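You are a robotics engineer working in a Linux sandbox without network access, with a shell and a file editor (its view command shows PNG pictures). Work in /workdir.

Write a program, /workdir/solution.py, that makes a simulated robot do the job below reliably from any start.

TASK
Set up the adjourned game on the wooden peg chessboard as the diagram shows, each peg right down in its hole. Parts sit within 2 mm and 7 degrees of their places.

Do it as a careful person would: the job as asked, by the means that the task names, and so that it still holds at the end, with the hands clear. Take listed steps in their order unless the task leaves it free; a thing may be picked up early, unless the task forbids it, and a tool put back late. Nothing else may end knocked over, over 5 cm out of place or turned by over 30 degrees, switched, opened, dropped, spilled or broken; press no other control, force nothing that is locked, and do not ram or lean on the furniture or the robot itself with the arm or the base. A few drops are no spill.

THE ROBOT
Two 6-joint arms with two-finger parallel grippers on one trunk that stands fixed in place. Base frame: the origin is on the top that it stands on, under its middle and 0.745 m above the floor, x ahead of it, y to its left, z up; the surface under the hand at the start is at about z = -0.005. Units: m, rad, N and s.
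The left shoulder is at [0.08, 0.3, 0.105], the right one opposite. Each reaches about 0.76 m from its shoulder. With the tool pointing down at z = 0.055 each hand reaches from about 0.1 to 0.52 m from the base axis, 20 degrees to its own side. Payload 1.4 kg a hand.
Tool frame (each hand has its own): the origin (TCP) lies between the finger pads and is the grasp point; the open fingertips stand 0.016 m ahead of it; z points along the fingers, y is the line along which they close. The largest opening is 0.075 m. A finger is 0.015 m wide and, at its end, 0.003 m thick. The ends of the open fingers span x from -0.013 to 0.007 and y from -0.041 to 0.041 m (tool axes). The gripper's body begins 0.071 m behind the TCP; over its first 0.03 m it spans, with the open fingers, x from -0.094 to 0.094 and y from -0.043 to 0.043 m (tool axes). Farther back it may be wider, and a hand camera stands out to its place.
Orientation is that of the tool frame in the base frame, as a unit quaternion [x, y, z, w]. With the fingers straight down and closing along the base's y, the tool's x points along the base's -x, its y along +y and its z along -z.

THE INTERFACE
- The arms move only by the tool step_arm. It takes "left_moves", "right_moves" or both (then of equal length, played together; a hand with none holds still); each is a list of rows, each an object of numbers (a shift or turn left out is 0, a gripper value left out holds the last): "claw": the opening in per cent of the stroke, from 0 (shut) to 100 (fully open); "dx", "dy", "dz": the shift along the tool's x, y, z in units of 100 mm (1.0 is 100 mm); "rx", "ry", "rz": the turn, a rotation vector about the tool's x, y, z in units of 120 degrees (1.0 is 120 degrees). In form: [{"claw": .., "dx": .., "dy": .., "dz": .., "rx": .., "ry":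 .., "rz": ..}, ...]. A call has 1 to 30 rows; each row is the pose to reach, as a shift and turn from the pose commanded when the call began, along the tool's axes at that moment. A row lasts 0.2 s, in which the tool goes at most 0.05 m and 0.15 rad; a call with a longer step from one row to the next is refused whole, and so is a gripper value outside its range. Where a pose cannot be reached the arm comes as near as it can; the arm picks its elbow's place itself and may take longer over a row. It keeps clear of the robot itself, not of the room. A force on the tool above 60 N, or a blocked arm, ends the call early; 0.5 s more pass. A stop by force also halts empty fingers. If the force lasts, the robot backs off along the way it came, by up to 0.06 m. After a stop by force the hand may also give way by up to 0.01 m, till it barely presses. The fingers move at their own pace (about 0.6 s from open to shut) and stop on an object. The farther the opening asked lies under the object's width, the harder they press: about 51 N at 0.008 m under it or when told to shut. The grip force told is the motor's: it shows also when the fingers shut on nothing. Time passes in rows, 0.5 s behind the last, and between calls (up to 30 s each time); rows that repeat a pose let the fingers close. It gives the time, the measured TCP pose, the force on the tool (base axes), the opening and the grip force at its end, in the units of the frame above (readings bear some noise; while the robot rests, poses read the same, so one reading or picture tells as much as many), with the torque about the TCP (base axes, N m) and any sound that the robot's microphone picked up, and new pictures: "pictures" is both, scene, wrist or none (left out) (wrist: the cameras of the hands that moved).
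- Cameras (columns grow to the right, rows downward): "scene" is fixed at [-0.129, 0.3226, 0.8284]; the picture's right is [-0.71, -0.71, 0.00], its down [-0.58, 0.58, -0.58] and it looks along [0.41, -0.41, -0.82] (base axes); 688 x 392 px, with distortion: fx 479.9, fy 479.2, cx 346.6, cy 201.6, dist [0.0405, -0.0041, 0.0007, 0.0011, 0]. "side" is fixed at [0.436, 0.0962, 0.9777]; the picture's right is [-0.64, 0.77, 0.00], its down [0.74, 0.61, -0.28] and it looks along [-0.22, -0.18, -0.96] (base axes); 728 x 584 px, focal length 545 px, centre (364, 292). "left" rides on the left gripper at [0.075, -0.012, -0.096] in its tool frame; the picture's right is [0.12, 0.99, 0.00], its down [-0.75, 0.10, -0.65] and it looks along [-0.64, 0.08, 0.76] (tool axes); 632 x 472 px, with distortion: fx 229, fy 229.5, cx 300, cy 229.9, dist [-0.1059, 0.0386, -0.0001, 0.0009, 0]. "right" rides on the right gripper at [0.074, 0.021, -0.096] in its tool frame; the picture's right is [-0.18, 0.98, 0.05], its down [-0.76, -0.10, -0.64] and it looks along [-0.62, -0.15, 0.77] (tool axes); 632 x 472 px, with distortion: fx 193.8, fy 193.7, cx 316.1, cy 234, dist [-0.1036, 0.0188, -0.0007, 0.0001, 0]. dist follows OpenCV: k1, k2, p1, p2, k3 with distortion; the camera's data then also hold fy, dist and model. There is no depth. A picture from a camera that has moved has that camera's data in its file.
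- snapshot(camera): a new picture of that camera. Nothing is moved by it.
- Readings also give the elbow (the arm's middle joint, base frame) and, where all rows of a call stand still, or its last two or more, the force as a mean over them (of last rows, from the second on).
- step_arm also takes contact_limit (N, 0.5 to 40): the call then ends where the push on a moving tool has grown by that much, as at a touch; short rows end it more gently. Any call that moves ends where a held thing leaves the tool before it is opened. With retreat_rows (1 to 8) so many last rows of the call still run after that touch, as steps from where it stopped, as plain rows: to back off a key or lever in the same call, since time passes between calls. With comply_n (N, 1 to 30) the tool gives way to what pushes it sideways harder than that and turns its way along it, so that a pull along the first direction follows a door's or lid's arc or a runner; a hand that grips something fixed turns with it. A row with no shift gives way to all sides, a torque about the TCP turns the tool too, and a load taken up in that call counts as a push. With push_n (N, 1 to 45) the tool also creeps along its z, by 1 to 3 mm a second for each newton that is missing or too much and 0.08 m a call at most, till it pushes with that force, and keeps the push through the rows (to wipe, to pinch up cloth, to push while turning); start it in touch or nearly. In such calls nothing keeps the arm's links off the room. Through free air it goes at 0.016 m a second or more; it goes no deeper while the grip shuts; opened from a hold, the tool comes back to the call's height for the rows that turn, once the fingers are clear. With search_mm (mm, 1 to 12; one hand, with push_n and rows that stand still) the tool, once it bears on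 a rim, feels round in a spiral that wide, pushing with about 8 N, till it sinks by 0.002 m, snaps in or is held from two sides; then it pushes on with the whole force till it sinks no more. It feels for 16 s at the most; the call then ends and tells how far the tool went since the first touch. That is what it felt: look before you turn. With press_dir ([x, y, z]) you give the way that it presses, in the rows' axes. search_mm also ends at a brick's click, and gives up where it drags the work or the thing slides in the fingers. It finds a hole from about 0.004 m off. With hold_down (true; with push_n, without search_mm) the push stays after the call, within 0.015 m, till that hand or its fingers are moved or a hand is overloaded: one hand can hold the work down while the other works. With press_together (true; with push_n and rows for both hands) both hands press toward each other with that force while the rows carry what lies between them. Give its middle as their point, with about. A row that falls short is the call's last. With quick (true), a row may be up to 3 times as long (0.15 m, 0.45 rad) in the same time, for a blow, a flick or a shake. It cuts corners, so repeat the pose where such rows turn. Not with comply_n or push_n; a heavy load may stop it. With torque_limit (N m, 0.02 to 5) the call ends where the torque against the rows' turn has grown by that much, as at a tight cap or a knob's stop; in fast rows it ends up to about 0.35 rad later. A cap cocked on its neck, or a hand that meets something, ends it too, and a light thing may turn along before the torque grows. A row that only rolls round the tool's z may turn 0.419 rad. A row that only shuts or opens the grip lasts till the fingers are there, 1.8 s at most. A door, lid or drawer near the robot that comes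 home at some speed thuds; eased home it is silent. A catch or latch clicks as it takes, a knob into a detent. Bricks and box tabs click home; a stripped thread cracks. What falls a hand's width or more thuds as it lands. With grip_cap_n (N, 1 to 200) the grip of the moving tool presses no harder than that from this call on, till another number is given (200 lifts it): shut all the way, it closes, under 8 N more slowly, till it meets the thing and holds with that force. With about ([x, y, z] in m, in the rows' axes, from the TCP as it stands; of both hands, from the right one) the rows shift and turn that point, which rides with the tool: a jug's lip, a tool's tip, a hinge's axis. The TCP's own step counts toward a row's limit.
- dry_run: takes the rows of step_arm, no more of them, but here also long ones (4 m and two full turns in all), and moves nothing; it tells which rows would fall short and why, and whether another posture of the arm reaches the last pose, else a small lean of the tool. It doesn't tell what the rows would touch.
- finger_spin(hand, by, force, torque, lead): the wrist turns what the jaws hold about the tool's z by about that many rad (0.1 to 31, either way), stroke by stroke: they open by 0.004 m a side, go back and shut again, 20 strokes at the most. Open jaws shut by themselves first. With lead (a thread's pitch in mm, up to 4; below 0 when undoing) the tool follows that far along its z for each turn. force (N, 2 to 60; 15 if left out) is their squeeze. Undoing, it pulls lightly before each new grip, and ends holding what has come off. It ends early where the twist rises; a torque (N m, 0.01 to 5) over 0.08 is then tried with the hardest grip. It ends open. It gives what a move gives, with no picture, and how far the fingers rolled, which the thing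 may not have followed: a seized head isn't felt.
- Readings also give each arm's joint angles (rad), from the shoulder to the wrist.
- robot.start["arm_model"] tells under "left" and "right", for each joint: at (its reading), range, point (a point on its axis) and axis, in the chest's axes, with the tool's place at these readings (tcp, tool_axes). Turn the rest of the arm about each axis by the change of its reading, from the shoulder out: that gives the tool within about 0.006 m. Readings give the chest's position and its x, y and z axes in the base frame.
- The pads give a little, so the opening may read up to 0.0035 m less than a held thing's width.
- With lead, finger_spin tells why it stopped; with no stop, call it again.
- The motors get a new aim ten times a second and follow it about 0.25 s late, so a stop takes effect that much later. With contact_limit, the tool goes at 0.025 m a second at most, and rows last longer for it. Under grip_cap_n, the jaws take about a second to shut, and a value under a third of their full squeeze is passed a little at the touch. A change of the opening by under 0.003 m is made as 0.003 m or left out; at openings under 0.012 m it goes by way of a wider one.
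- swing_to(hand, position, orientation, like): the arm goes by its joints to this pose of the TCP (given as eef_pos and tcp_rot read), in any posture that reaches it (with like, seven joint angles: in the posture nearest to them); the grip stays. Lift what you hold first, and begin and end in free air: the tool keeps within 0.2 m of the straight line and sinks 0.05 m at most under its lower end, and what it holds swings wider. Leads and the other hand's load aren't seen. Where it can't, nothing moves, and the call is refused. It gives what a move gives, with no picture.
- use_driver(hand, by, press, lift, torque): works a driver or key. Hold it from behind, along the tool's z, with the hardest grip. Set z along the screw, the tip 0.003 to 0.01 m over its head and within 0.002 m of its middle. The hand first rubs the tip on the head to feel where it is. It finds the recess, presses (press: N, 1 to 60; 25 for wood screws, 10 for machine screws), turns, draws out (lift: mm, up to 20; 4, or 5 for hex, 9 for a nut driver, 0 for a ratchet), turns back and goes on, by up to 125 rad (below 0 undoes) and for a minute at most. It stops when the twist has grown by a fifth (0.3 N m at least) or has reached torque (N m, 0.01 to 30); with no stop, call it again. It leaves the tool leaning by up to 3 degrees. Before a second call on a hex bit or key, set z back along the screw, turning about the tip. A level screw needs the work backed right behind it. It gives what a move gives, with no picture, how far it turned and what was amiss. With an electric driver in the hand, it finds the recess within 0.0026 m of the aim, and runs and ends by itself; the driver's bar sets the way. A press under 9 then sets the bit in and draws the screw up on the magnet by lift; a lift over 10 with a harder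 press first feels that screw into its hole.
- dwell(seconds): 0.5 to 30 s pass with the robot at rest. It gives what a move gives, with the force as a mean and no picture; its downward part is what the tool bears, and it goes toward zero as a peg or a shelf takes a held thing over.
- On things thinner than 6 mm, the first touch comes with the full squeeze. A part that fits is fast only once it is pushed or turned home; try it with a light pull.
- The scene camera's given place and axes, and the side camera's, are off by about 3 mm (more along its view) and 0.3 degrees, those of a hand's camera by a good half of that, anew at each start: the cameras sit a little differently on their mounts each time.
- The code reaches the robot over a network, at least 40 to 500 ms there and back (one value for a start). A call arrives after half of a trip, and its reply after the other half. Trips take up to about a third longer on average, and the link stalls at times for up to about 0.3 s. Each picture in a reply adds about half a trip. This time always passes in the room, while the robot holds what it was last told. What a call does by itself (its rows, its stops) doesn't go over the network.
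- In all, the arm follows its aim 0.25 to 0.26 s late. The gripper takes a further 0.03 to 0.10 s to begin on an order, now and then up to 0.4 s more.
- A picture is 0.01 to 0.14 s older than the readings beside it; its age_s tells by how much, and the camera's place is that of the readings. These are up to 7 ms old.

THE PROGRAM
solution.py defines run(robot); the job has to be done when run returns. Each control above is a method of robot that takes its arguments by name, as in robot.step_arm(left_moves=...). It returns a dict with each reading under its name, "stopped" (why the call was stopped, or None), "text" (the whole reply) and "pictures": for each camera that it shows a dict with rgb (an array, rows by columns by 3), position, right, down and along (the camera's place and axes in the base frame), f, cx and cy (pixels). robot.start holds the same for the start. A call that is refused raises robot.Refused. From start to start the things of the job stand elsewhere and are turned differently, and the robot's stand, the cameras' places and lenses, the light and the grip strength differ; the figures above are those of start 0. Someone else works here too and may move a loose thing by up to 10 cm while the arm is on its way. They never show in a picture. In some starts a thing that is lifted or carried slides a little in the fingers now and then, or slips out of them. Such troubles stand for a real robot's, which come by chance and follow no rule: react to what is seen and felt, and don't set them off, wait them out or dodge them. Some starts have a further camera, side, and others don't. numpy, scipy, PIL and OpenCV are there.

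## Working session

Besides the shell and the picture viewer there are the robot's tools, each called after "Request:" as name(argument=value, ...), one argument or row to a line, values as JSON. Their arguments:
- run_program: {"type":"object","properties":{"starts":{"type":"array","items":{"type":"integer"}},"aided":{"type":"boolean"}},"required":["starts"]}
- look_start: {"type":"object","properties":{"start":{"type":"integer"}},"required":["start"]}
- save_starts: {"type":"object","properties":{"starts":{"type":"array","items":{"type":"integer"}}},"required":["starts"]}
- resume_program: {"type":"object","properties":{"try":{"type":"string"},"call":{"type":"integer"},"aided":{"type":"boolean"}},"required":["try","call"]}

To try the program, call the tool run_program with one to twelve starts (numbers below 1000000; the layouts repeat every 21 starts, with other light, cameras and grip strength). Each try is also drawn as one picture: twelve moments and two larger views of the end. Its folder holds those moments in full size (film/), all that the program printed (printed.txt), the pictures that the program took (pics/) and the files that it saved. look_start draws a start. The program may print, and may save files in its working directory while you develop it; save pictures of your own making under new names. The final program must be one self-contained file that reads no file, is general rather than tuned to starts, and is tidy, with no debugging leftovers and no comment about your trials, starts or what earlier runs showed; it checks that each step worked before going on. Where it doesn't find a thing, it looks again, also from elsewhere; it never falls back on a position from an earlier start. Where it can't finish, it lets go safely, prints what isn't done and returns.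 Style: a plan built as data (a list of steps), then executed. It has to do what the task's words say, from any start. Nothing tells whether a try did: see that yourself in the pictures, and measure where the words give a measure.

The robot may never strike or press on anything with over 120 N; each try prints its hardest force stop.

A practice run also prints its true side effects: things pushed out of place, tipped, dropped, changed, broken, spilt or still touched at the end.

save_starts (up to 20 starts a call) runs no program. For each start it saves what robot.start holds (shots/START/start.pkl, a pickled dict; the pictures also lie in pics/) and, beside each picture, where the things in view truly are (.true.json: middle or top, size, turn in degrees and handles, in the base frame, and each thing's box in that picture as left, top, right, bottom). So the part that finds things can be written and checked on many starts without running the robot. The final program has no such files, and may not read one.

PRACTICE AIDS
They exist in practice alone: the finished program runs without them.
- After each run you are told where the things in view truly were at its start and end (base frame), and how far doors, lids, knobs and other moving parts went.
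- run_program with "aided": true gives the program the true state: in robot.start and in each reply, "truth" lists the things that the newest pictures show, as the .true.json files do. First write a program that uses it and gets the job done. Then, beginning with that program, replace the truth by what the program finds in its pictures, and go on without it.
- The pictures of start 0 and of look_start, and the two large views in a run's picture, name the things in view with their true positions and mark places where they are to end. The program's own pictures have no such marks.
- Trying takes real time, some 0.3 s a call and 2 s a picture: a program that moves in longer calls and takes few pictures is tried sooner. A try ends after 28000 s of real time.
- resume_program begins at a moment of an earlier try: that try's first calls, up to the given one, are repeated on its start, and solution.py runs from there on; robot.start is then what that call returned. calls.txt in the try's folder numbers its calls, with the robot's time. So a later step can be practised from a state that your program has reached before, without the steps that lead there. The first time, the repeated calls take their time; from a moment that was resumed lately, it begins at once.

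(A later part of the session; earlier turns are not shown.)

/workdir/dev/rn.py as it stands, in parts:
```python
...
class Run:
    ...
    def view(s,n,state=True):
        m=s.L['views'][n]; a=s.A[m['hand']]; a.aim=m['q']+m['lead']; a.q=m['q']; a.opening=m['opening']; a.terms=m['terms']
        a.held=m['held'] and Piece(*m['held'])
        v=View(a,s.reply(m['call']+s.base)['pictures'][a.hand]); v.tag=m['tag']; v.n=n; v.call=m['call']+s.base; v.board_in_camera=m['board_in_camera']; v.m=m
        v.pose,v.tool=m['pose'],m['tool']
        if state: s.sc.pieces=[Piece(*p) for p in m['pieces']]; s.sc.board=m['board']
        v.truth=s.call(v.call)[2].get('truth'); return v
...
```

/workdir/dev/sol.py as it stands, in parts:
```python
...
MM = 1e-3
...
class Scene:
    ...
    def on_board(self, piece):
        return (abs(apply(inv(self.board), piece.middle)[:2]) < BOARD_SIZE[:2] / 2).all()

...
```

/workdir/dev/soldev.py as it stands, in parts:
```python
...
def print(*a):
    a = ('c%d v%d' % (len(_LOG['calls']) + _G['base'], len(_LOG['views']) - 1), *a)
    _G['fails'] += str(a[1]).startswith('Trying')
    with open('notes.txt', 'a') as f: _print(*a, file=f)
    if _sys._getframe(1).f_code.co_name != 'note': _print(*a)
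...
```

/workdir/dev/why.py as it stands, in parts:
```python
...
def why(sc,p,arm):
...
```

```bash
cd /workdir; cat src/45_pieces.py; cat src/70_survey.py
```

```text
# ---------------------------------------------------------------- finding pieces

# Weights of log red, green and blue that set a piece off from wood.
TONE = {"cream": (-2, 2.5, 0.5), "red": (1, -1, 0)}
# What a step in hue, to lighter and to darker counts toward a piece's edge.
EDGE_WEIGHTS = {"cream": ((-20, 17, 3), 7, 4.5), "red": ((9.4, -9.4, 0), 2.3, 3.3)}
# How far a fit may turn a piece about, and shift it along, its own axes.
LOOSE = (0.5, 0.5, 2, 0.01, 0.01, 0.01)
STANDING = (0.01, 0.01, 2, 0.01, 0.01, 0.001)
SEATED = (0.05, 0.05, 2, 0.01, 0.01, 0.005)
LEVEL = (0.01, 0.01, 0.02, 0.01, 0.01, 0.0005)      # in upright axes through its middle
PINCHED = (0.1, 0.02, 0.01, 0.003, 0.001, 0.001)    # in the tool's axes
SLIDING = (0.03, 0.2, 0.03, 0.005, 0.001, 0.005)    # likewise
SURE, LIKELY = 0.35, 0.26       # scores of a piece that needs no closer look, and that passes one
QUICK = vec(3, 2.5, 2, 1) * MM
THOROUGH = vec(3, 2.5, 2, 1.5, 1, 0.8, 0.5) * MM


def surface_classes(view, scene):
    """For every second pixel: 0 unusable, 1 table, 2 dark wood, 3 foam, 4 light square."""
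    rows, columns = view.free[::2, ::2].shape
    eye = origin(view.pose)
    ahead = apply(view.pose, view.lens.coarse_rays)
    classes, nearest = np.ones(len(ahead), np.uint8), np.full(len(ahead), np.inf)
    for block in scene.blocks():
        share = block.entry(eye, ahead)
        classes[share < nearest] = 3 if block.size is FOAM_SIZE else 2
        nearest = np.minimum(nearest, share)
    on_board = apply(inv(scene.board), eye + (ahead - eye) * np.minimum(nearest, 9)[:, None]) / SQUARE
    classes[(abs(on_board) < 4).all(1) & (np.floor(on_board[:, :2]).sum(1) % 2 == 1)] = 4
    above_table = (eye[2] - ahead[:, 2]) * np.minimum(scene.card_box().entry(eye, ahead), 9) < eye[2]
    classes[np.isinf(nearest) & above_table] = 0
    return classes.reshape(rows, columns) * view.free[::2, ::2]


def mark_pieces(view, scene):
    """An image that rates each pixel as cream, as red and as usable at all, from 0 to 1."""
    classes = surface_classes(view, scene)
    colours = np.log(blur(view.rgb, 1.0)[::2, ::2] + 10)
    neutral = (np.indices(classes.shape).sum(0) % 2 * 255).astype(np.uint8)   # leaves a median alone
    marks = []
    for weights in TONE.values():
        tone = colours @ weights
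        tone = np.clip(128 + 50 * (tone - np.median(tone[classes > 0])), 0, 255).astype(np.uint8)
        ground = np.zeros_like(tone)
        for kind in (1, 2, 3, 4):
            own = classes == kind
            median = cv2.medianBlur(np.where(own, tone, neutral), 41 if kind == 1 else 31)
            ground[own] = median[own]
        ground = cv2.dilate(ground, np.ones((3, 3), np.uint8))
        marks.append(np.clip((tone - 1.0 * ground) / 10 - 0.5, 0, 1))
    marks[0] *= colours.max(-1) - colours[..., 0] < 0.25        # neither green nor blue
    return np.dstack(marks + [ndimage.binary_erosion(classes)]).astype(np.float32)


def votes(views, scene, points):
    """For each point, the share of the views that see cream there, and red."""
    total, weights = np.zeros(points.shape[:-1] + (2,)), np.full(points.shape[:-1], 4.0)
    for view in views:
        local = apply(inv(view.pose), points)
        marks = sample(view.marks, view.lens.pixels(local) / 2)
        weight = marks[..., 2] * (local[..., 2] > 0.3 * length(local)) / length(local) ** 2 \
            * scene.in_sight(origin(view.pose), points)
        total += weight[..., None] * marks[..., :2]
        weights += weight
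    return total / weights[..., None]


def best_views(views, scene, point, count):
    """The views that show a point from nearest and from the most different sides."""
    around = point + vec(*combinations([-0.012, 0.012], [-0.012, 0.012], [0, 0.025]))
    sights = np.array([origin(view.pose) - point for view in views]).reshape(-1, 3)
    gain = np.array([(view.shows(around) & scene.in_sight(origin(view.pose), around)).mean() ** 2
                     * view.lens.focal[0] for view in views]) / length(sights)
    gain, chosen = np.where(gain > 300, gain, 0), []
    while len(chosen) < count and gain.any():
        best = gain.argmax()
        chosen.append(views[best])
        gain *= np.clip(0.5 + length(unit(sights) - unit(sights[best])), 0, 1)
        gain[best] = 0
    return chosen


def trace_rod(views, scene, seed, colour):
    """Middle, upward direction and length of the coloured stick that passes by the seed."""
    span = np.arange(-0.06, 0.061, 0.0025)
    cells = np.array([grid(span + seed[0], span + seed[1], z) for z in np.arange(0.003, 0.085, 0.0025)])
    share = votes(views, scene, cells)[..., COLOURS.index(colour)]
    share /= np.clip(share[length(cells - seed) < 0.006].mean() + 0.1, 0.5, 1)
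    labels = ndimage.label(share > 0.55, np.ones((3, 3, 3)))[0]
    near = labels[(length(cells - seed) < 0.006) & (labels > 0)]
    if not len(near):
        return None
    own = labels == np.bincount(near).argmax()
    points, weights = cells[own], share[own] - 0.45
    ends = np.random.default_rng(0).choice(points, (2, 300, 1), p=weights / weights.sum())
    ends[0] = seed + np.clip(ends[0] - seed, -0.004, 0.004)
    apart = length(np.cross(points - ends[0], unit(ends[1] - ends[0] + 1e-6)))
    apart = apart[(np.exp(-(apart / 0.008) ** 4) @ weights).argmax()]
    for _ in range(4):
        inner = weights * np.exp(-(apart / 0.009) ** 4) + 1e-9
        middle = inner @ points / inner.sum()
        axis = np.linalg.eigh((points - middle).T * inner @ (points - middle))[1][:, 2]
        apart = length(np.cross(points - middle, axis))
    along = (points[apart < 0.009] - middle) @ axis
    if len(along) < 50:
        return None
    low, high = np.percentile(along, [1, 99])
    return middle + axis * (low + high) / 2, axis * np.sign(axis[2] + 1e-9), high - low


def outline(piece, view):
    """Points of the piece's frame that lie on its outline in the view, and the outward normals."""
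    local = inv(view.pose) @ piece.frame
    corners = apply(local, np.vstack(PARTS[piece.kind]))
    flat = corners[:, :2] / np.maximum(corners[:, 2:], 0.02)
    zoom = 200 / np.ptp(flat, axis=0).max()
    low = flat.min(0) - 3 / zoom
    canvas = np.zeros((207, 207), np.uint8)
    for part in np.split((flat - low) * zoom, np.cumsum([len(part) for part in PARTS[piece.kind]])[:-1]):
        fill_hull(canvas, part)
    contour = max(cv2.findContours(canvas, cv2.RETR_EXTERNAL, cv2.CHAIN_APPROX_NONE)[0], key=len)[:, 0]
    contour = ndimage.gaussian_filter1d(contour / zoom + low, 2, axis=0, mode="wrap")
    points = vec(*contour.T, 1)
    pixels = view.lens.pixels(points)
    tangents = np.roll(pixels, -1, 0) - np.roll(pixels, 1, 0)
    run = np.cumsum(length(tangents)) / 2
    picks = np.searchsorted(run, np.arange(0, run[-1], 1.5))
    depths = corners[cKDTree(flat).query(contour[picks])[1], 2:]
    return apply(inv(local), points[picks] * depths), unit(tangents[picks] @ [[0, 1], [-1, 0]])


def find_edges(view, colour, pixels, normals, reach):
    """Offset along each normal to the piece's edge, and how distinct that edge is (0 to 1)."""
    steps = np.arange(-np.ceil(3 * reach) - 7, np.ceil(3 * reach) + 8) / 2
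    lines = pixels[:, None] + steps[:, None] * normals[:, None]
    levels = ndimage.gaussian_filter1d(np.log(sample(view.smooth, lines) + 200), 1, 0, mode="wrap")
    drop = ndimage.correlate1d(levels, [1, 1, 0, -1, -1], 1)
    hue, lighter, darker = EDGE_WEIGHTS[colour]
    light = drop @ [0.3, 0.55, 0.15]
    drop = drop @ hue + np.maximum(lighter * light, -darker * light)
    before, middle, after, steps = drop[:, 4:-6], drop[:, 5:-5], drop[:, 6:-4], steps[5:-5]
    marks = sample(view.marks, lines / 2)
    own, usable = marks[..., COLOURS.index(colour)], marks[..., 2]
    strength = np.tanh(np.maximum(middle, 0)) * (middle >= np.maximum(before, after)) \
        * (1 - 0.4 * (usable * (1 - own))[:, 1:-9]) * (1 - 0.7 * (usable * own)[:, 10:])
    best = np.arange(len(pixels)), (strength * np.exp(-0.5 * (steps / reach) ** 2)).argmax(1)
    fraction = np.clip(peak_offset(before[best], middle[best], after[best]), -0.5, 0.5)
    return steps[best[1]] + fraction / 2, strength[best]


def fit_piece(piece, views, scene, spread, reaches=THOROUGH, about=None, slack=0.001):
    """Moves a piece until its outline lies on the edges in the views, and scores it.

    spread is how far it may turn about and shift along its own axes, or those of the frame
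    about. reaches is how far edges are sought in each round, slack how far a camera may be off.
    """
    start = frame = piece.frame if about is None else about
    within, offsets = inv(frame) @ piece.frame, np.zeros((len(views), 2))
    stiffness = np.append(spread, np.full(offsets.size, slack)) ** -2.0
    for reach in reaches:
        moved = inv(start) @ frame
        matrix = np.diag(stiffness)
        pull = -stiffness * np.concatenate([rotation_vector(moved), origin(moved), offsets.ravel()])
        matches = []
        for k, view in enumerate(views):
            points, normals = outline(piece, view)
            points, local = apply(within, points), inv(view.pose) @ frame
            scale = view.lens.focal[0] / length(origin(local))
            pixels, *probes = view.lens.pixels(apply(local, points + np.eye(4)[:, None, 1:] * 1e-5))
            slopes = ((probes - pixels) * normals).sum(-1).T / 1e-5
            slopes = np.hstack([np.cross(points, slopes), slopes, normals * scale])
            pixels += offsets[k] * scale
            sight = origin(view.pose), apply(frame, points)
            seen = (sample(view.free, pixels + normals) > 0) & scene.in_sight(*sight) \
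                & ~scene.overlapped(*sight, piece)
            tolerance = np.hypot(reach * scale, 0.8)
            errors, strength = find_edges(view, piece.colour, pixels, normals, tolerance)
            weights = seen * strength ** 2 / (2 * tolerance ** 2 + 1.5 * errors ** 2)
            own = np.r_[:6, 6 + 2 * k:8 + 2 * k]
            matrix[np.ix_(own, own)] += slopes.T * weights @ slopes
            pull[own] += slopes.T * weights @ errors
            matches.extend((strength * np.exp(-(errors / np.hypot(0.0005 * scale, 0.6)) ** 2))[seen])
        change = 1.3 * np.linalg.solve(matrix, pull)
        frame = frame @ nudge(change[:6])
        offsets += change[6:].reshape(-1, 2)
        piece = replace(piece, frame=frame @ within, score=np.sum(matches) / (len(matches) + 10))
    return piece


def frame_along(axis, position=np.zeros(3)):
    """A frame with this z axis whose x axis is level."""
    tilt = np.arccos(np.clip(axis[2], -1, 1))
    return pose(position=position) @ turn(Z, heading(axis) + np.pi / 2) @ turn(X, tilt)


def first_guesses(scene, kind, seed, middle, axis, extent):
    """Frames in which a piece may make up this stick, each with the freedom its fit is to have."""
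    if axis[2] > 0.6 or extent < 0.03:
        foot = middle + axis * (seed[2] - middle[2]) / axis[2] if axis[2] > 0.9 else seed
        ground = scene.surface(foot)
        yield from ((shift(*foot[:2], z), STANDING) for z in {ground, max(ground - PEG, 0)})
    if 0.25 < axis[2] < 0.97:
        low = min(extent / 2 + 0.004, (middle[2] - 0.002) / axis[2])
        yield frame_along(axis, middle - axis * low), LOOSE
    if axis[2] < 0.8 and abs(HEIGHT[kind] - 0.008 - extent) < 0.02:
        for way in (axis, -axis):
            yield frame_along(way, middle - way * (HEIGHT[kind] / 2 + 0.001)), LOOSE


def lying_guesses(scene, seed):
    """Likewise for a piece of which only the foot stands out, at the seed."""
    foot = shift(*seed[:2], scene.surface(seed) + 0.0095)
    return [(foot @ turn(Z, way * DEG) @ turn(X, 96 * DEG) @ shift(z=-0.012), LOOSE) for way in range(0, 360, 24)]


def identify(views, scene, colour, kinds, seed, thorough):
    """The best fit of each kind of piece to what shows at the seed."""
    def fit(piece, spread, views, reaches):
        piece = fit_piece(piece, views, scene, spread, reaches)
        return replace(piece, score=piece.score * scene.footing(piece))

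    def try_out(kind, guesses, roll_step, first_views):
        rolls = np.arange(0, 360, roll_step if kind == "knight" else 360) * DEG
        tries = [(fit(Piece(colour, kind, frame @ turn(Z, roll)), spread, first_views, QUICK), spread)
                 for frame, spread in guesses for roll in rolls]
        for piece, spread in sorted(tries, key=lambda entry: -entry[0].score)[:1 + len(tries) // 8][:3]:
            piece = fit(piece, spread, views, THOROUGH)
            fits[kind] = max(fits.get(kind, piece), piece, key=lambda piece: piece.score)

    rod, fits = trace_rod(views, scene, seed, colour), {}
    for kind in kinds if rod else ():
        try_out(kind, first_guesses(scene, kind, seed, *rod), 45, views[:5])
    if thorough and views and all(piece.score < SURE for piece in fits.values()):
        for kind in kinds:
            try_out(kind, lying_guesses(scene, seed), 180, views[:3])
    return fits


def find_candidates(views, scene, points, sought, thorough):
    """Whatever looks like one of the sought pieces over these points, each as its fits by kind."""
    ground = points + Z * scene.surface(points)[..., None]
    cells = ground + np.arange(0.008, 0.045, 0.007)[:, None, None, None] * Z
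    shares = ndimage.gaussian_filter(votes(views, scene, cells), (0.5, 1, 1, 0))
    shares[1] = np.maximum(shares[1], 1.3 * shares.mean(0))      # a column: a piece that stands
    cells, shares = cells[:3], shares[:3]
    shares[..., [not any(colour == own for own, _ in sought) for colour in COLOURS]] = 0
    for solid in [*scene.pieces, *POLE, *ARM_STANDS, scene.card_box(), *scene.connectors()]:
        shares[solid.distance(cells) < 0.004] = 0
    candidates, found, sure = [], list(scene.pieces), 0
    for _ in range(30 + 3 * len(sought)):
        if shares.max() < (0.55 if sure >= len(sought) else 0.2):
            break
        *cell, shade = np.unravel_index(shares.argmax(), shares.shape)
        seed, colour = cells[tuple(cell)], COLOURS[shade]
        shares[length(cells - seed) < 0.014, shade] = 0
        near = best_views(views, scene, seed, 8)
        fits = identify(near, scene, colour, {kind for own, kind in sought if own == colour}, seed, thorough)
        best = max(fits.values(), key=lambda piece: piece.score, default=None)
        if best and best.score > 0.17 and all(piece.distance(best.middle) > 0.002 for piece in found):
            shares[best.distance(cells) < 0.009, shade] = 0
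            candidates.append(fits)
            found.append(best)
            sure += best.score > 0.3
    return candidates


def assign(candidates, sought):
    """The pieces that best account for the candidates, each with its lead over another reading."""
    table = np.array([[fits[kind].score if kind in fits and fits[kind].colour == colour else 0
                       for fits in candidates] + [0] * len(sought) for colour, kind in sought])

    def total(scores):
        return scores[linear_sum_assignment(-scores)].sum()

    chosen = []
    for row, column in zip(*linear_sum_assignment(-table)):
        if table[row, column] > 0:
            without = table.copy()
            without[[entry == sought[row] for entry in sought], column] = -1
            lead = (total(table) - total(without)) / table[row, column]
            chosen.append((candidates[column][sought[row][1]], lead))
    return chosen


# ---------------------------------------------------------------- choosing viewpoints

def viewing_postures(arm, count=1500):
    """Random postures in free air from which the camera looks down or ahead."""
    q = arm.random.uniform([-1.7, -0.3, 0.8, 0.2, -1.0, -2.0], [1.7, 0.9, 2.2, 1.5, 1.0, 2.0],
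                           (12 * count, 6))
    tool = arm.tool_at(q)
    x, y, z = origin(tool).T
    q = q[(x > 0.08) & (z > 0.1) & (z < 0.34) & (tool[:, 2, 2] < -0.3)][:2 * count]
    margin = 0.012 if len(arm.sightings) > 2 else 0.029
    return q[arm.scene.clearance(arm, q, STROKE, arm.held, SAFE_HEIGHT, alone=True) > margin][:count]


def choose_views(arms, points, normal, distance, count, enough=0.0):
    """Postures that together show the points from about this distance and from several sides.

    Fewer than count are chosen once a further view would add less than enough per point.
    """
    points = np.reshape(points, (-1, 3))
    owners, postures, quality, directions = [], [], [], []
    for arm in arms:
        q = viewing_postures(arm)
        camera = arm.tool_at(q) @ arm.mount
        free = cv2.erode(arm.free_picture(STROKE), np.ones((25, 25), np.uint8))
        sight = origin(camera)[:, None] - points
        facing = np.clip((unit(sight) @ normal - 0.4) / 0.3, 0, 1)
        nearness = np.minimum(distance * np.sqrt(arm.lens.focal[0] / 230) / length(sight), 1) ** 3
        owners += [arm] * len(q)
        postures.extend(q)
        quality.extend(arm.lens.shows(apply(inv(camera), points), free) * facing * nearness)
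        directions.extend(unit(sight).astype(np.float32))
    quality, directions = np.array(quality), np.array(directions)
    gain, chosen = quality.copy(), []
    for _ in range(count):
        best = gain.sum(1).argmax()
        if gain[best].mean() <= enough:
            break
        chosen.append((owners[best], postures[best]))
        alike = np.clip(1 - length(directions - directions[best]) / 0.6, 0, 1)
        gain *= 1 - quality[best] ** 0.5 * (0.45 + 0.55 * alike)
    return sorted(chosen, key=lambda choice: (choice[0].hand, choice[1][5]))
```

```bash
cd /workdir; cat src/60_arm.py; cat dev/why.py; cat dev/rn.py; cat dev/hooks.py; cat dev/devlog.py
```

```text
# ---------------------------------------------------------------- an arm

# Expected size of each calibration term: joint offsets, backlash, base pose, camera mount.
TERM_SPREAD = np.repeat([0.05, 0.003, 0.02, 0.005, 0.004, 0.003], [6, 6, 3, 3, 3, 3])
REST = np.array([0.0, -0.3, 1.75, 1.5, 0.0, 0.0])
FINGER_LEVELS = np.array([16, 12, 8, 3, -3, -10, -18, -27, -36, -45, -55]) * MM


def backlash(terms, lead):
    """How far the joints are from their readings when the command is ahead by lead."""
    return terms[6:12] * np.tanh(lead / 0.003)


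class Arm:
    """Moves one arm in the world frame and keeps its calibration up to date."""

    def __init__(self, robot, hand, scene):
        self.robot, self.hand, self.scene = robot, hand, scene
        self.stand = pose(position=ARM_BASE[hand])
        self.terms = np.zeros(len(TERM_SPREAD))
        self.sightings = []
        self.held = None        # a Piece whose frame is given in the tool's frame
        self.barred = []        # postures at which a try has failed
        self.random = np.random.default_rng(0)
        self.rest = REST
        self.take_readings(robot.start)
        self.aim = self.q
        self.send_to(self.q)
        picture = self.call("snapshot", camera=hand)["pictures"][hand]
        self.lens = Lens(picture)
        self.given_mount = inv(self.stand @ forward(self.q)[0]) @ camera_pose(picture)

    # Where the arm is.

    def tool_at(self, q, lead=0.0, terms=None):
        terms = self.terms if terms is None else terms
        return self.stand @ nudge(terms[12:18]) @ forward(q + terms[:6] + backlash(terms, lead))[0]

    def joints_at(self, q):
        return apply(self.stand @ nudge(self.terms[12:18]), forward(q + self.terms[:6])[1])

    def solve(self, tool):
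        return inverse(inv(self.stand @ nudge(self.terms[12:18])) @ tool) - self.terms[:6]

    def solve_leaning(self, tool):
        """Like solve, but lets the fingers lean outward as far as the wrist needs."""
        across = np.cross(unit((origin(tool) - origin(self.stand)) * [1, 1, 0]), Z)
        leans = turn(across, np.arange(0, 50, 2) * DEG)[:, :3, :3]
        q = self.solve(pose(leans @ tool[:3, :3], origin(tool)))
        return q[np.argmax(np.minimum(joint_margin(q * [0, 1, 1, 1, 0, 0]), 0.02))]

    @property
    def other(self):
        return next(arm for arm in self.scene.arms if arm is not self)

    @property
    def tool(self):
        return self.tool_at(self.q, self.aim - self.q)

    @property
    def mount(self):
        return self.given_mount @ nudge(self.terms[18:])

    def hand_spheres(self, opening, held):
        finger = finger_points(opening, FINGER_LEVELS, 0.004)
        groups = [(finger, np.zeros(len(finger))), (finger * [1, -1, 1], np.zeros(len(finger))),
                  (HAND_BODY[:, :3], HAND_BODY[:, 3]), (apply(self.mount, [-0.01 * Z]), [0.024])]
        if held is not None:
            groups.append(held.spheres())
        return tuple(np.concatenate(column) for column in zip(*groups))

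    def gaps(self, q, opening, held, solids):
        """Least gap, up to 3 cm, from forearm, hand and load to the solids and the upper arm."""
        q = np.reshape(q, (-1, 6))
        centres, radii = self.hand_spheres(opening, held)
        hand = apply(self.tool_at(q), centres)
        shoulder, elbow, wrist, _ = np.moveaxis(self.joints_at(q)[:, None], 2, 0)
        gap = (Rod(shoulder, elbow, 0.038).distance(hand) - radii).min(1, initial=0.03)
        points = np.concatenate([hand, *np.linspace(elbow, wrist, 6)], 1)
        radii = np.append(radii, np.full(6, 0.04))
        cells = np.append(np.floor(centres / 0.04) @ [1, 32, 1024], 0.5 + np.arange(6) // 2)
        for cell in np.unique(cells) if len(q) else ():
            group, radius = points[:, cells == cell], radii[cells == cell]
            middle = group.mean(1)
            bound = (length(group[0] - middle[0]) + radius).max()
            for solid in solids:
                near = solid.distance(middle) - bound < gap
                if near.any():
                    gap[near] = np.minimum(gap[near], (solid.distance(group[near]) - radius).min(1))
        return gap

    def rods(self, q):
        """The arm as an obstacle to the other one."""
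        shoulder, elbow, pitch, wrist = self.joints_at(q)
        body, tips, camera = apply(self.tool_at(q), [(-0.044, 0, -0.07), (-0.015, 0, -0.01),
                                                     origin(self.mount)])
        return [Rod(shoulder, elbow, 0.045), Rod(elbow, pitch, 0.045), Rod(pitch, wrist, 0.055),
                Rod(wrist, body, 0.065), Rod(body, tips, 0.035), Rod(body, camera, 0.03)]

    def free_picture(self, opening, gripper=np.eye(4)):
        """1 where a gripper at this pose in the tool's frame leaves the picture free, else 0."""
        covered = np.zeros(self.lens.shape, np.uint8)
        parts = [finger_points(opening, np.linspace(*span, 4), 0.02) * [1, side, 1]
                 for span in zip(FINGER[:, 0], FINGER[1:, 0]) for side in (1, -1)]
        parts += [vec(*combinations([-0.094, 0.009], [-0.05, 0, 0.05], [-0.055, -0.09])),
                  vec(*combinations([-0.044, -0.014], [-0.032, 0.032], [-0.09, -0.16]))]
        for part in parts:
            fill_hull(covered, self.lens.pixels(apply(inv(self.mount) @ gripper, part)))
        covered[[0, -1], :] = covered[:, [0, -1]] = 1
        return 1 - cv2.dilate(covered, np.ones((3, 3), np.uint8))

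    def misfit(self):
        """A function of the terms and a shift of the world that rates all board sightings."""
        q, lead, seen, known = (np.array(column) for column in zip(*self.sightings))
        under_tool = apply(inv(known), origin(self.tool_at(q))[:, None])[:, 0]
        probe = shift(*np.clip(under_tool[:, :2], -0.08, 0.08).T)
        seen, known = seen @ probe, known @ probe
        spread = 0.004 * length(origin(seen))[:, None]

        def errors(terms, world_shift=np.eye(4)):
            error = inv(world_shift @ known) @ self.tool_at(q, lead, terms) @ self.given_mount \
                @ nudge(terms[18:]) @ seen
            error = np.hstack([origin(error) / spread, rotation_vector(error) / 0.003])
            return np.append(error / (1 + length(error)[:, None] ** 2 / 25) ** 0.35,
                             terms / TERM_SPREAD)

        return errors

    def scatter(self):
        """How badly the second worst board sighting fits the calibration."""
        errors = self.misfit()(self.terms)[:-len(self.terms)] if len(self.sightings) > 1 else np.zeros(12)
        return np.sort(length(errors.reshape(-1, 6)))[-2]

    def look(self):
        """Takes a picture; where the board shows, it updates the calibration or the board's pose."""
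        view = View(self, self.call("snapshot", camera=self.hand)["pictures"][self.hand])
        self.q, known, trusted = view.q, self.scene.board, self.scene.anchored and len(self.sightings) >= 4
        board = sight_board(view, known, trusted)
        if board is None:
            return view
        view.board_in_camera = inv(view.pose) @ board
        slack = 0.004 + 0.01 * view.range_to(board)
        if known is None or trusted and board_shift(known, levelled_board(board)) > slack:
            self.scene.move_board(levelled_board(board))
        self.sightings.append((view.q, view.lead, view.board_in_camera, self.scene.board))
        if self.scene.anchored:
            self.terms = least_squares(self.misfit(), self.terms, x_scale=TERM_SPREAD, max_nfev=8).x
        else:
            self.scene.anchor()
        view.refresh()
        return view

    # Motion.

    def call(self, control, **arguments):
        try:
            return getattr(self.robot, control)(**arguments)
        except self.robot.Refused as refusal:
            raise Failed(f"{control} was refused: {refusal}") from refusal

    def take_readings(self, reply):
        rotation = Rotation.from_quat(reply[f"{self.hand}_tcp_rot"]).as_matrix()
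        self.q = inverse(inv(self.stand) @ pose(rotation, reply[f"{self.hand}_eef_pos"]))
        self.opening = reply[f"{self.hand}_grip_width"]
        self.motor_angles = reply[f"{self.hand}_joint angles"]

    def send_to(self, q):
        """Commands a nearby posture outright, so that rows have a known pose to start from."""
        q = np.clip(q, JOINT_MIN, JOINT_MAX)
        tool = self.stand @ forward(q)[0]
        with suppress(self.robot.Refused):      # close to the other arm, the last command stands
            self.finish(q, self.robot.swing_to(
                hand=self.hand, position=origin(tool).tolist(), like=list(self.motor_angles),
                orientation=Rotation.from_matrix(tool[:3, :3]).as_quat().tolist()))

    def finish(self, aim, reply):
        self.take_readings(reply)
        self.aim = self.q if reply["stopped"] else aim
        if self.held and self.opening < 0.002:
            lost, self.held = self.held, None
            raise Failed(f"the {lost} slipped from the fingers")
        if reply["stopped"]:
            raise Failed(reply["stopped"])

    def rows(self, postures, opening=None):
        steps = inv(forward(self.aim)[0]) @ forward(postures)[0]
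        values = np.hstack([origin(steps) / 0.1, rotation_vector(steps) / (120 * DEG)])
        rows = [dict(zip(("dx", "dy", "dz", "rx", "ry", "rz"), row)) for row in values.tolist()]
        if opening is not None:
            rows[0]["claw"] = float(100 * opening / STROKE)
        return {f"{self.hand}_moves": rows}

    def play(self, postures, opening=None, **options):
        """Goes through the postures, one row each."""
        postures = np.clip(postures, JOINT_MIN, JOINT_MAX)
        for batch in np.array_split(postures, -(-len(postures) // 30)):
            self.finish(batch[-1], self.call("step_arm", **self.rows(batch, opening), **options))

    def set_opening(self, opening, **options):
        self.play([self.aim] * 2, opening, **options)

    def between(self, *postures):
        """Rows along straight lines in joint space."""
        rows = []
        for start, end in zip(postures, postures[1:]):
            tools = forward(np.linspace(start, end, 9))[0]
            steps = inv(tools[:-1]) @ tools[1:]
            count = max(8 * length(origin(steps)).max() / 0.025, abs(end - start).max() / 0.12,
                        8 * length(rotation_vector(steps)).max() / 0.13)
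            rows.extend(np.linspace(start, end, int(count) + 2)[1:])
        return np.array(rows)

    def line(self, target, step=0.008):
        """Moves the tool straight to a pose, each joint sent ahead by what friction holds back."""
        start = self.tool
        move = inv(start) @ target
        move = np.append(rotation_vector(move), origin(move))
        count = 1 + int(max(length(move[:3]) / 0.08, length(move[3:]) / step))
        path = np.array([self.solve_leaning(start @ nudge(move * (k + 1) / count)) for k in range(count)])
        way, lead = path[-1] - self.solve(start), (self.aim - self.q) / DEAD_BAND
        ahead = np.sign(way) * np.clip(np.sign(way) * lead, 0.8, 1.6)
        lead = DEAD_BAND * np.where(abs(way) > 0.0007, ahead, np.clip(lead, -0.5, 0.5))
        postures = [self.aim, *(path + lead - backlash(self.terms, lead))]
        self.play(self.between(*postures))
        if abs(self.aim - self.q).max() > 0.12:
            self.play(self.between(self.aim, *postures[-2::-1]))
            raise Failed(f"the {self.hand} hand met something")

    def settle(self, target, tolerance, back=Z):
        """Closes in on a pose from the side back, anew until the tool is in line with it.

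        tolerance holds along the tool's x and y, and for stopping short.
        """
        aim = target
        for attempt in range(6):
            for distance in [0.012] * (attempt > 0) + [0.006, 0]:
                self.line(pose(position=distance * back) @ aim)
            miss = origin(self.tool) - origin(target)
            short = miss @ back
            miss -= short * back
            share = length(np.append(miss @ target[:3, :2], max(short, 0)) / tolerance)
            if share < 1 + attempt / 4:
                return
            aim = pose(position=-0.35 * miss - np.clip(short, 0, 0.002) * back) @ aim
        if length(miss) > 0.004 or short > 0.004:
            raise Failed(f"the {self.hand} hand is held off its way")

    def choose_rest(self):
        """Swivels the resting posture away from the other arm as far as there is room."""
        postures = REST + np.outer(np.linspace(0.75, 0, 6) * np.sign(self.stand[1, 3]), np.eye(6)[0])
        self.rest = postures[np.minimum(self.scene.clearance(self, postures, STROKE, alone=True), 0.025).argmax()]

    def raised(self, tool):
        """The pose straight above from which the hand and its load pass over everything."""
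        centres, radii = self.hand_spheres(self.opening, self.held)
        return shift(z=max(0, SAFE_HEIGHT + 0.02 - (apply(tool, centres)[:, 2] - radii).min())) @ tool

    def rise(self):
        self.line(self.raised(self.tool), 0.012)

    def go_above(self, tool, opening=None):
        """Goes over a pose and makes sure that the controller will let the hand down to it."""
        self.barred.append(self.solve(tool))
        self.travel(self.solve_leaning(self.raised(tool)), opening)
        way = np.linspace(self.aim, self.solve(shift(z=-0.008) @ tool), 5)[1:]
        if "fall short" in self.call("dry_run", **self.rows(way))["text"]:
            raise OutOfReach(f"the {self.hand} hand would come too near the robot")
        self.barred.pop()

    def travel(self, goal, opening=None):
        """Goes to a posture through free air, by a detour where the straight way is blocked."""
        start = self.aim
        ends = [tip for tip in origin(self.tool_at(np.array([start, goal]))) if tip[2] < 0.17]

        def gaps(postures):
            return self.scene.clearance(self, postures, max(self.opening, opening or 0), self.held,
                                        SAFE_HEIGHT - 0.01, known_free=ends)

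        needed = min(0.012, gaps([start, goal]).min() - 0.002)
        blend = self.random.uniform(0, 1, (400, 6))
        detours = start + blend * (goal - start) + self.random.normal(0, 0.3, blend.shape)
        detours = np.vstack([np.clip(detours, JOINT_MIN + 0.03, JOINT_MAX - 0.03), REST, self.rest])
        detours = detours[np.argsort(length(detours - start) + length(detours - goal))]

        def routes():
            yield []
            free = detours[gaps(detours) > 0.025]
            yield from ([detour] for detour in free[:40])
            yield from ([a, REST, b] for a, b in zip(free[:20], free[::-1]))

        for route in routes():
            rows = self.between(start, *route, goal)
            if gaps(rows).min() >= needed:
                self.play(rows, opening)
                self.send_to(goal)
                if (abs(self.aim - self.q) > 3 * DEAD_BAND + 0.02).any():
                    self.send_to(self.q)
                    raise Failed(f"the {self.hand} arm did not get where it was sent")
                return
        raise OutOfReach(f"no free way for the {self.hand} arm")
from data import *
import sys
def why(sc,p,arm):
    print(p,p.middle/MM,np.round(p.axis*100))
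    for grips in grips_for(p.kind):
        fr=frame_along(p.axis,origin(p.frame))@turn(Z,np.arange(0,360,6)*DEG) if not(p.kind=='knight' and grips[0].width<.02) else p.frame@turn(Z,vec(0,-8,8)*DEG)
        T=(fr@np.array([g.tool for g in grips])[:,None]).reshape(-1,4,4); q=arm.solve(T)
        m=np.minimum(joint_margin(q),joint_margin(arm.solve(shift(z=.025)@T))+.02); ok=(m>.04)&(T[:,2,2]<-.7)&(abs(T[:,2,1])<.45)
        print(' width',grips[0].width,'usable',ok.sum(),'best',min(s.cost for s in pick_stances(arm,p,grips)))
        if not ok.any(): continue
        names=['pole','pole2','Lplate','Lrod','Rplate','Rrod']+['conn']*len(sc.connectors())+['right','left','sill','card','farL','farR']+['blk%d'%i for i in range(len(sc.blocks()))]+['table']+[str(o) for o in sc.pieces if o is not p]
        sol=sc.surroundings([o.middle for o in sc.pieces])+sc.blocks()+[Box(shift(),(4,4,1))]+[o for o in sc.pieces if o is not p]
        qq=arm.solve(shift(z=.006)@T[ok]); G=np.array([arm.gaps(qq,grips[0].width+.002,None,[s]) for s in sol]+[arm.gaps(qq,grips[0].width+.002,None,[])]); names.append('upper')
        for k in np.argsort(-G.min(0))[:2]: print('   ',np.round(T[ok][k,:3,2]*100),np.round(T[ok][k,:3,0]*100),[(names[i],round(float(G[i,k]/MM),1)) for i in np.argsort(G[:,k]-1e-9*np.arange(len(G)))[:3]])
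if __name__=='__main__':
  for run,n in (('014_start1','red knight'),('015_start17','red king')):
    sc,V=getp(run); why(sc,[p for p in sc.pieces if str(p)==n][0],sc.arms[1])
"loads a logged run (016 on) as View objects of the current code"
import pickle,numpy as np,cv2,time,sys
from common import sheet,crop
from sol import *
import sol as S
from data import text,show,POS,align
np.set_printoptions(precision=1,suppress=True,linewidth=200)
class Run:
    def __init__(s,run):
        s.dir=f'/workdir/runs/{run}'; L=s.L=pickle.load(open(s.dir+'/log.pkl','rb')); s.base=L.get('base',0)
        sc=s.sc=Scene(); sc.board=L['board']; sc.card=L['card']; sc.anchored=True; sc.site=L.get('site',origin(sc.board))
        sc.trays=[Box(b[0],FOAM_SIZE if b[1][0]<.14 else RACK_SIZE) for b in L['trays']]
        import glob,os
        F=sorted((f for f in glob.glob(s.dir+'/pics/*.png') if not os.path.basename(f).startswith('000_')),key=lambda f:int(os.path.basename(f).split('_')[0]))
        C=[i+1+s.base for i,c in enumerate(L['calls']) if c[0]=='snapshot']; s.pic=dict(zip(C,F[-len(C):]))
        it=iter(range(1,9))
        class R:
            start=L['start']; Refused=KeyboardInterrupt
            def __getattr__(_,n): return lambda **k: s.reply(next(it)+s.base)
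        r=R(); sc.arms=[Arm(r,h,sc) for h in HANDS]; s.A=dict(zip(HANDS,sc.arms))
        for a in sc.arms: a.terms=L['terms'][a.hand]; a.q=a.aim=REST
        for a in sc.arms: a.choose_rest(); a.q=a.aim=a.rest
    def call(s,c): return s.L['calls'][c-1-s.base]
    def reply(s,c):
        n,k,r=s.call(c)[:3]
        if n=='snapshot':
            h=k['camera']; r=dict(r,pictures={h:dict(r['pictures'][h],rgb=cv2.imread(s.pic[c])[...,::-1].copy())})
        return r
    def view(s,n,state=True):
        m=s.L['views'][n]; a=s.A[m['hand']]; a.aim=m['q']+m['lead']; a.q=m['q']; a.opening=m['opening']; a.terms=m['terms']
        a.held=m['held'] and Piece(*m['held'])
        v=View(a,s.reply(m['call']+s.base)['pictures'][a.hand]); v.tag=m['tag']; v.n=n; v.call=m['call']+s.base; v.board_in_camera=m['board_in_camera']; v.m=m
        v.pose,v.tool=m['pose'],m['tool']
        if state: s.sc.pieces=[Piece(*p) for p in m['pieces']]; s.sc.board=m['board']
        v.truth=s.call(v.call)[2].get('truth'); return v
    def q(s,c,h):
        r=s.call(c)[2]; a=s.A[h]
        return inverse(inv(a.stand)@pose(Rotation.from_quat(r[h+'_tcp_rot']).as_matrix(),r[h+'_eef_pos']))
    def aims(s):
        "commanded pose (base frame) of each hand after each call"
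        A={h:None for h in HANDS}; out={}
        for i,(n,k,r,*_) in enumerate(s.L['calls']):
            if isinstance(r,str): continue
            if n=='swing_to': A[k['hand']]=pose(Rotation.from_quat(k['orientation']).as_matrix(),k['position'])
            for h in HANDS:
                if n=='step_arm' and h+'_moves' in k:
                    w=k[h+'_moves'][-1]; A[h]=A[h]@nudge([w.get(x,0)*120*DEG for x in('rx','ry','rz')]+[w.get(x,0)*.1 for x in('dx','dy','dz')])
                    if r['stopped']: A[h]=pose(Rotation.from_quat(r[h+'_tcp_rot']).as_matrix(),r[h+'_eef_pos'])
            out[i+1+s.base]=dict(A)
        return out
    def trace(s,c0,c1):
        AA=s.aims()
        for c in range(c0,c1+1):
            n,k,r=s.call(c)[:3]
            if n=='snapshot': print(c,'snap',k['camera']); continue
            if n=='dry_run' or isinstance(r,str): print(c,n,(r if isinstance(r,str) else r['text'])[:100]); continue
            h=k.get('hand') or [h for h in HANDS if h+'_moves' in k][0]; a=s.A[h]; q=s.q(c,h); aim=inverse(inv(a.stand)@AA[c][h])
            print(c,n[:5],h[0],len(k.get(h+'_moves',[])),'p',np.round(origin(a.tool_at(q))/MM).astype(int),'q',np.round(q*100).astype(int),'lag',np.round((aim-q)*1e3).astype(int),'F',np.round(r[h+'_force']).astype(int),'w%.0f'%(r[h+'_grip_width']/MM),(r['stopped'] or '')[:40])
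def true_piece(R,v,name,near=None):
    "centre (world), record"
    b=None
    for c in range(v.call,0,-1):
        r=R.call(c)[2]
        if isinstance(r,dict) and r.get('truth'):
            b=next((t for t in r['truth'] if 'chessboard' in t['name']),None)
            if b: break
    B=R.sc.board; k=np.round((heading(B[:3,0])-b['yaw']*DEG)/(np.pi/2)); W=B@turn(Z,-k*np.pi/2)@inv(shift(*b['centre'][:2],b['centre'][2]+.011)@turn(Z,b['yaw']*DEG))
    T=[(apply(W,t['centre']),dict(t,wyaw=t['yaw']*DEG+heading(W[:3,0]))) for t in v.truth or [] if t['name'].startswith(name)]
    return T if near is None else min(T,key=lambda t:length(t[0]-near),default=None)
_MAXT, _MAXF = 3600, 5


# ==== dev logging (not part of the final program)
import pickle as _pickle, time as _time, traceback as _tb, sys as _sys, copy as _copy, os as _os
_LOG = dict(calls=[], views=[], events=[]); _G = dict(job=None, truth=[], base=0)
_G.update(t0=_time.time(), fails=0); _MAXT, _MAXF = 2700, 3
class _Abort(BaseException): pass
class _Rec:
    def __init__(s, r): s._r = r; s.start = r.start; s.Refused = r.Refused
    def __getattr__(s, n):
        def f(**k):
            try: r = getattr(s._r, n)(**k)
            except s.Refused as e: _LOG['calls'].append((n, k, str(e))); print('REFUSED', n, str(e)[:200]); raise
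            _LOG['calls'].append((n, k, dict(r, truth=r.get('truth') if n == 'snapshot' else None, pictures={h: dict(p, rgb=None) for h, p in r['pictures'].items()})))
            if _time.time() - _G['t0'] > _MAXT or _G['fails'] > _MAXF: raise _Abort()
            if r.get('truth') and n == 'snapshot': _G['truth'] = r['truth']
            t = r['text'].split('time_s')[0].strip()
            if n != 'snapshot' and t and 'every row' not in t: print('  [robot]', t[:200])
            return r
        return f
_init, _refresh = View.__init__, View.refresh
def _vinit(s, *a):
    s.meta = dict(n=len(_LOG['views']), call=len(_LOG['calls']), tag=_sys._getframe(2).f_code.co_name, hand=a[0].hand, held=_pk(a[0].held), pieces=[_pk(p) for p in a[0].scene.pieces]); s.n = s.meta['n']
    _LOG['views'].append(s.meta); _init(s, *a)
def _vrefresh(s):
    _refresh(s); s.meta.update(pose=s.pose, tool=s.tool, q=s.q, lead=s.lead, opening=s.opening, board_in_camera=s.board_in_camera, terms=s.arm.terms, board=s.arm.scene.board)
View.__init__, View.refresh = _vinit, _vrefresh
_pk = lambda p: p and (p.colour, p.kind, p.frame, p.score)
_print = print
def print(*a):
    a = ('c%d v%d' % (len(_LOG['calls']) + _G['base'], len(_LOG['views']) - 1), *a)
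    _G['fails'] += str(a[1]).startswith('Trying')
    with open('notes.txt', 'a') as f: _print(*a, file=f)
    if _sys._getframe(1).f_code.co_name != 'note': _print(*a)
np.set_printoptions(precision=1, suppress=True, linewidth=200)
def _terr(p):
    "error of a piece against the truth"
    for t in _G['truth']:
        if 'chessboard' in t['name']: _G['tb'] = t
    b, sc = _G.get('tb'), _G['job'].scene
    T = [t for t in _G['truth'] if t['name'].startswith(f'{p.colour} peg {p.kind}')]
    if not b or not T: return ''
    k = np.round((heading(sc.board[:3, 0]) - b['yaw'] * DEG) / (np.pi / 2)); W = sc.board @ turn(Z, -k * np.pi / 2) @ inv(shift(*b['centre'][:2], b['centre'][2] + .011) @ turn(Z, b['yaw'] * DEG))
    t = min(T, key=lambda t: length(apply(W, t['centre']) - p.middle))
    yaw = ' yaw %.0f' % ((t['yaw'] - b['yaw'] - k * 90 + 180) % 360 - 180) if p.kind == 'knight' else ''
    return yaw + f" err{(p.middle - apply(W, t['centre'])) / MM} tilt {np.degrees(np.arccos(min(1, p.axis[2]))):.0f}/{t['tilt']}"
def note(tag, *a):
    if tag in ('pick', 'put', 'check'):
        d = (a[1].middle - a[0].middle) / MM
        if tag != 'check' or a[1].score < .3 or length(d) > 1.5: print(' ', tag, a[0], 'score %.2f>%.2f' % (a[0].score, a[1].score), 'd', d, _terr(a[1]))
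    elif tag in ('held', 'side'):
        _LOG['views'][-1].update(fit=_pk(a[1].moved(a[0].tool)), prior=_pk(a[0].held.moved(a[0].tool)), holder=(a[0].tool, a[0].opening))
        print(' ', tag, 'score %.2f' % a[1].score, 'dtip', (a[1].at(0) - a[0].held.at(0)) / MM, 'sl %.0f' % (slant_of(a[1]) / DEG), 'w %.1f' % (a[0].opening / MM), _terr(a[1].moved(a[0].tool)))
    elif tag == 'found': print('found', ' '.join('%s%s:%.2f/%.2f' % (p.colour[0], p.kind[:2], p.score, l) for p, l in a[0]))
    elif tag == 'move':
        m = a[0]; print('MOVE', m.piece, 'abcdefgh'[a[1][0]] + str(a[1][1] + 1), m.arm.hand, 'cost %.1f' % m.cost, 'h%.0f slant%.0f' % (m.grip.height / MM, m.grip.slant / DEG), 'pad', m.grip.pad[::2] / MM, 'w%.0f' % (m.grip.width / MM), 'open %.0f' % (m.pick.opening / MM), 'swing' * (m.swing_to is not None), 'stopover' * (len(m.places) > 1), 'at', m.piece.middle / MM)
    elif tag == 'trace': print(_tb.format_exc()); _G['fails'] += 1
    elif tag == 'left':
        if a[0]: print('  LEFT', a[0], a[0].middle / MM, a[0].axis)
    else: print(' ', tag, *a)
_fill = Job.fill
def _sfill(s, sq):
    r = [a.robot for a in s.arms]
    for a in s.arms: a.robot = None
    st = dict(scene={k: v for k, v in vars(s.scene).items() if k not in ('arms', 'pieces', 'trays')}, trays=[(b.frame, b.size is FOAM_SIZE) for b in s.scene.trays], pieces=[_pk(p) for p in s.scene.pieces], position=s.position,
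              arms=[{k: v for k, v in vars(a).items() if k in ('terms', 'sightings', 'aim', 'q', 'opening', 'motor_angles', 'given_mount', 'random', 'rest')} for a in s.arms])
    for a, x in zip(s.arms, r): a.robot = x
    _os.makedirs('ck', exist_ok=True); _pickle.dump(st, open('ck/%d.pkl' % (len(_LOG['calls']) + _G['base']), 'wb'))
    return _fill(s, sq)
Job.fill = _sfill
_jinit = Job.__init__
def _ji(s, r): _G['job'] = s; _jinit(s, r)
Job.__init__ = _ji
exec(open('/workdir/dev/hooks.py').read())
_run = run
def run(robot):
    t = _time.time(); c = _time.process_time()
    try: _run(_Rec(robot))
    except _Abort: print('ABORTED; open', len(_G['job'].open_squares()))
    finally:
        sc = _G['job'].scene
        _pickle.dump(dict(start=robot.start, calls=_LOG['calls'], views=_LOG['views'], board=sc.board, site=sc.site, card=sc.card, trays=[(b.frame, b.size) for b in sc.trays], terms={a.hand: a.terms for a in sc.arms}), open('log.pkl', 'wb'))
        import resource; print('real %.0f cpu %.0f MB %.0f' % (_time.time() - t, _time.process_time() - c, resource.getrusage(0).ru_maxrss / 1e3))
```

```bash
cd /workdir/dev; cat ed.py; cat > t.py <<'E'
from rn import *
from why import why
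R=Run('021_start16'); v=R.view(170); sc=R.sc
print([ (str(p),np.round(p.middle/MM)) for p in sc.pieces if not sc.on_board(p)])
p=[p for p in sc.pieces if str(p)=='red knight'][0]
sc.seen_free=[p.middle]
for a in sc.arms: why(sc,p,a)
print(sc.card, sc.board)
E
python t.py; grep -n "knight" ../runs/021_start16/notes.txt | head -40
```

```text
import glob
def sub(a,b,n=1):
    hits=[f for f in glob.glob('/workdir/src/*.py') if a in open(f).read()]
    assert len(hits)==1,(len(hits),a[:80])
    s=open(hits[0]).read(); assert s.count(a)==n,(s.count(a),a[:80]); open(hits[0],'w').write(s.replace(a,b))
def span(a,z,b):
    "replace from a up to (not including) z; z None = to the end of the file"
    hits=[f for f in glob.glob('/workdir/src/*.py') if a in open(f).read()]
    assert len(hits)==1,(len(hits),a[:80])
    s=open(hits[0]).read(); assert s.count(a)==1,a; i=s.index(a); j=len(s) if z is None else s.index(z,i+1); open(hits[0],'w').write(s[:i]+b+s[j:])
[('red knight', array([ 569., -203.,    8.]))]
red knight [ 569.2 -203.3    8. ] [ 58.  81. -12.]
 width 0.01 usable 0 best inf
 width 0.019 usable 0 best inf
 width 0.02 usable 0 best inf
 width 0.047 usable 0 best inf
red knight [ 569.2 -203.3    8. ] [ 58.  81. -12.]
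 width 0.01 usable 0 best inf
 width 0.019 usable 0 best inf
 width 0.02 usable 55 best inf
    [ 23.  32. -92.] [-54. -75. -39.] [('card', -23.9), ('table', 6.4), ('farR', 13.4)]
    [ 45.  17. -88.] [-41. -84. -37.] [('card', -24.2), ('table', 2.6), ('farR', 15.0)]
 width 0.047 usable 66 best inf
    [ 28. -13. -95.] [-79.  52. -31.] [('card', -32.5), ('farR', -6.2), ('table', 6.5)]
    [ 58. -32. -75.] [-65.  37. -66.] [('card', -33.3), ('farR', 2.5), ('table', 6.7)]
[[ 0.   0.5 -0.9  0.6]
 [-1.  -0.  -0.   0.1]
 [-0.   0.9  0.5  0.1]
 [ 0.   0.   0.   1. ]] [[-0.   1.   0.   0.3]
 [-1.  -0.   0.  -0.1]
 [ 0.   0.   1.   0. ]
 [ 0.   0.   0.   1. ]]
76:c486 v70 MOVE cream knight e5 left cost 2.3 h33 slant-10 pad [-1.  7.] w11 open 25   at [432.9 183.5  24.4]
77:c493 v71   pick cream knight score 0.51>0.29 d [-1.3 -0.7  0. ]  yaw -35 err[ 1.2 -0.9  0.4] tilt 1/0
84:c528 v74   put cream knight score 0.51>0.55 d [-0.4 -0.6 -0. ]  yaw -1 err[-0.3 -0.4 -0.5] tilt 0/0
85:c528 v74 MOVE red knight f6 right cost 14.6 h37 slant-40 pad [-1. 10.] w19 open 33   at [ 539.6 -226.6   24.3]
86:c535 v75   pick red knight score 0.40>0.49 d [ 0.5 -0.4 -0.2]  yaw 179 err[ 1.8 -2.   0.1] tilt 1/0
88:c547 v75 Trying anew: the fingers missed the red knight
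89:c569 v81   check red knight score 0.40>0.04 d [ 0.4  0.2 -3.3]  yaw 54 err[-27.8 -24.   13. ] tilt 1/97
91:c578 v84   check red knight score 0.40>0.05 d [ 0.8  0.1 -5.6]  yaw 54 err[-27.4 -24.1  10.7] tilt 2/97
93:c578 v84   LEFT red knight [ 568.8 -203.7    8.3] [ 0.6  0.8 -0.1]
136:c868 v125   check red knight score 0.29>0.25 d [-0.2  1.5 -0.5]  yaw 54 err[ 0.8  0.2 -0.2] tilt 96/97
177:c1083 v153   LEFT red knight [ 569.2 -203.3    8. ] [ 0.6  0.8 -0.1]
180:c1121 v163   LEFT red knight [ 569.2 -203.3    8. ] [ 0.6  0.8 -0.1]
181:c1143 v169   check cream knight score 0.62>0.61 d [-0.2 -0.2 -1.5]  yaw -1 err[ 0.  -0.  -1.2] tilt 1/0
183:c1143 v169   LEFT red knight [ 569.2 -203.3    8. ] [ 0.6  0.8 -0.1]
185:c1168 v175 Not done: red knight on f6
```

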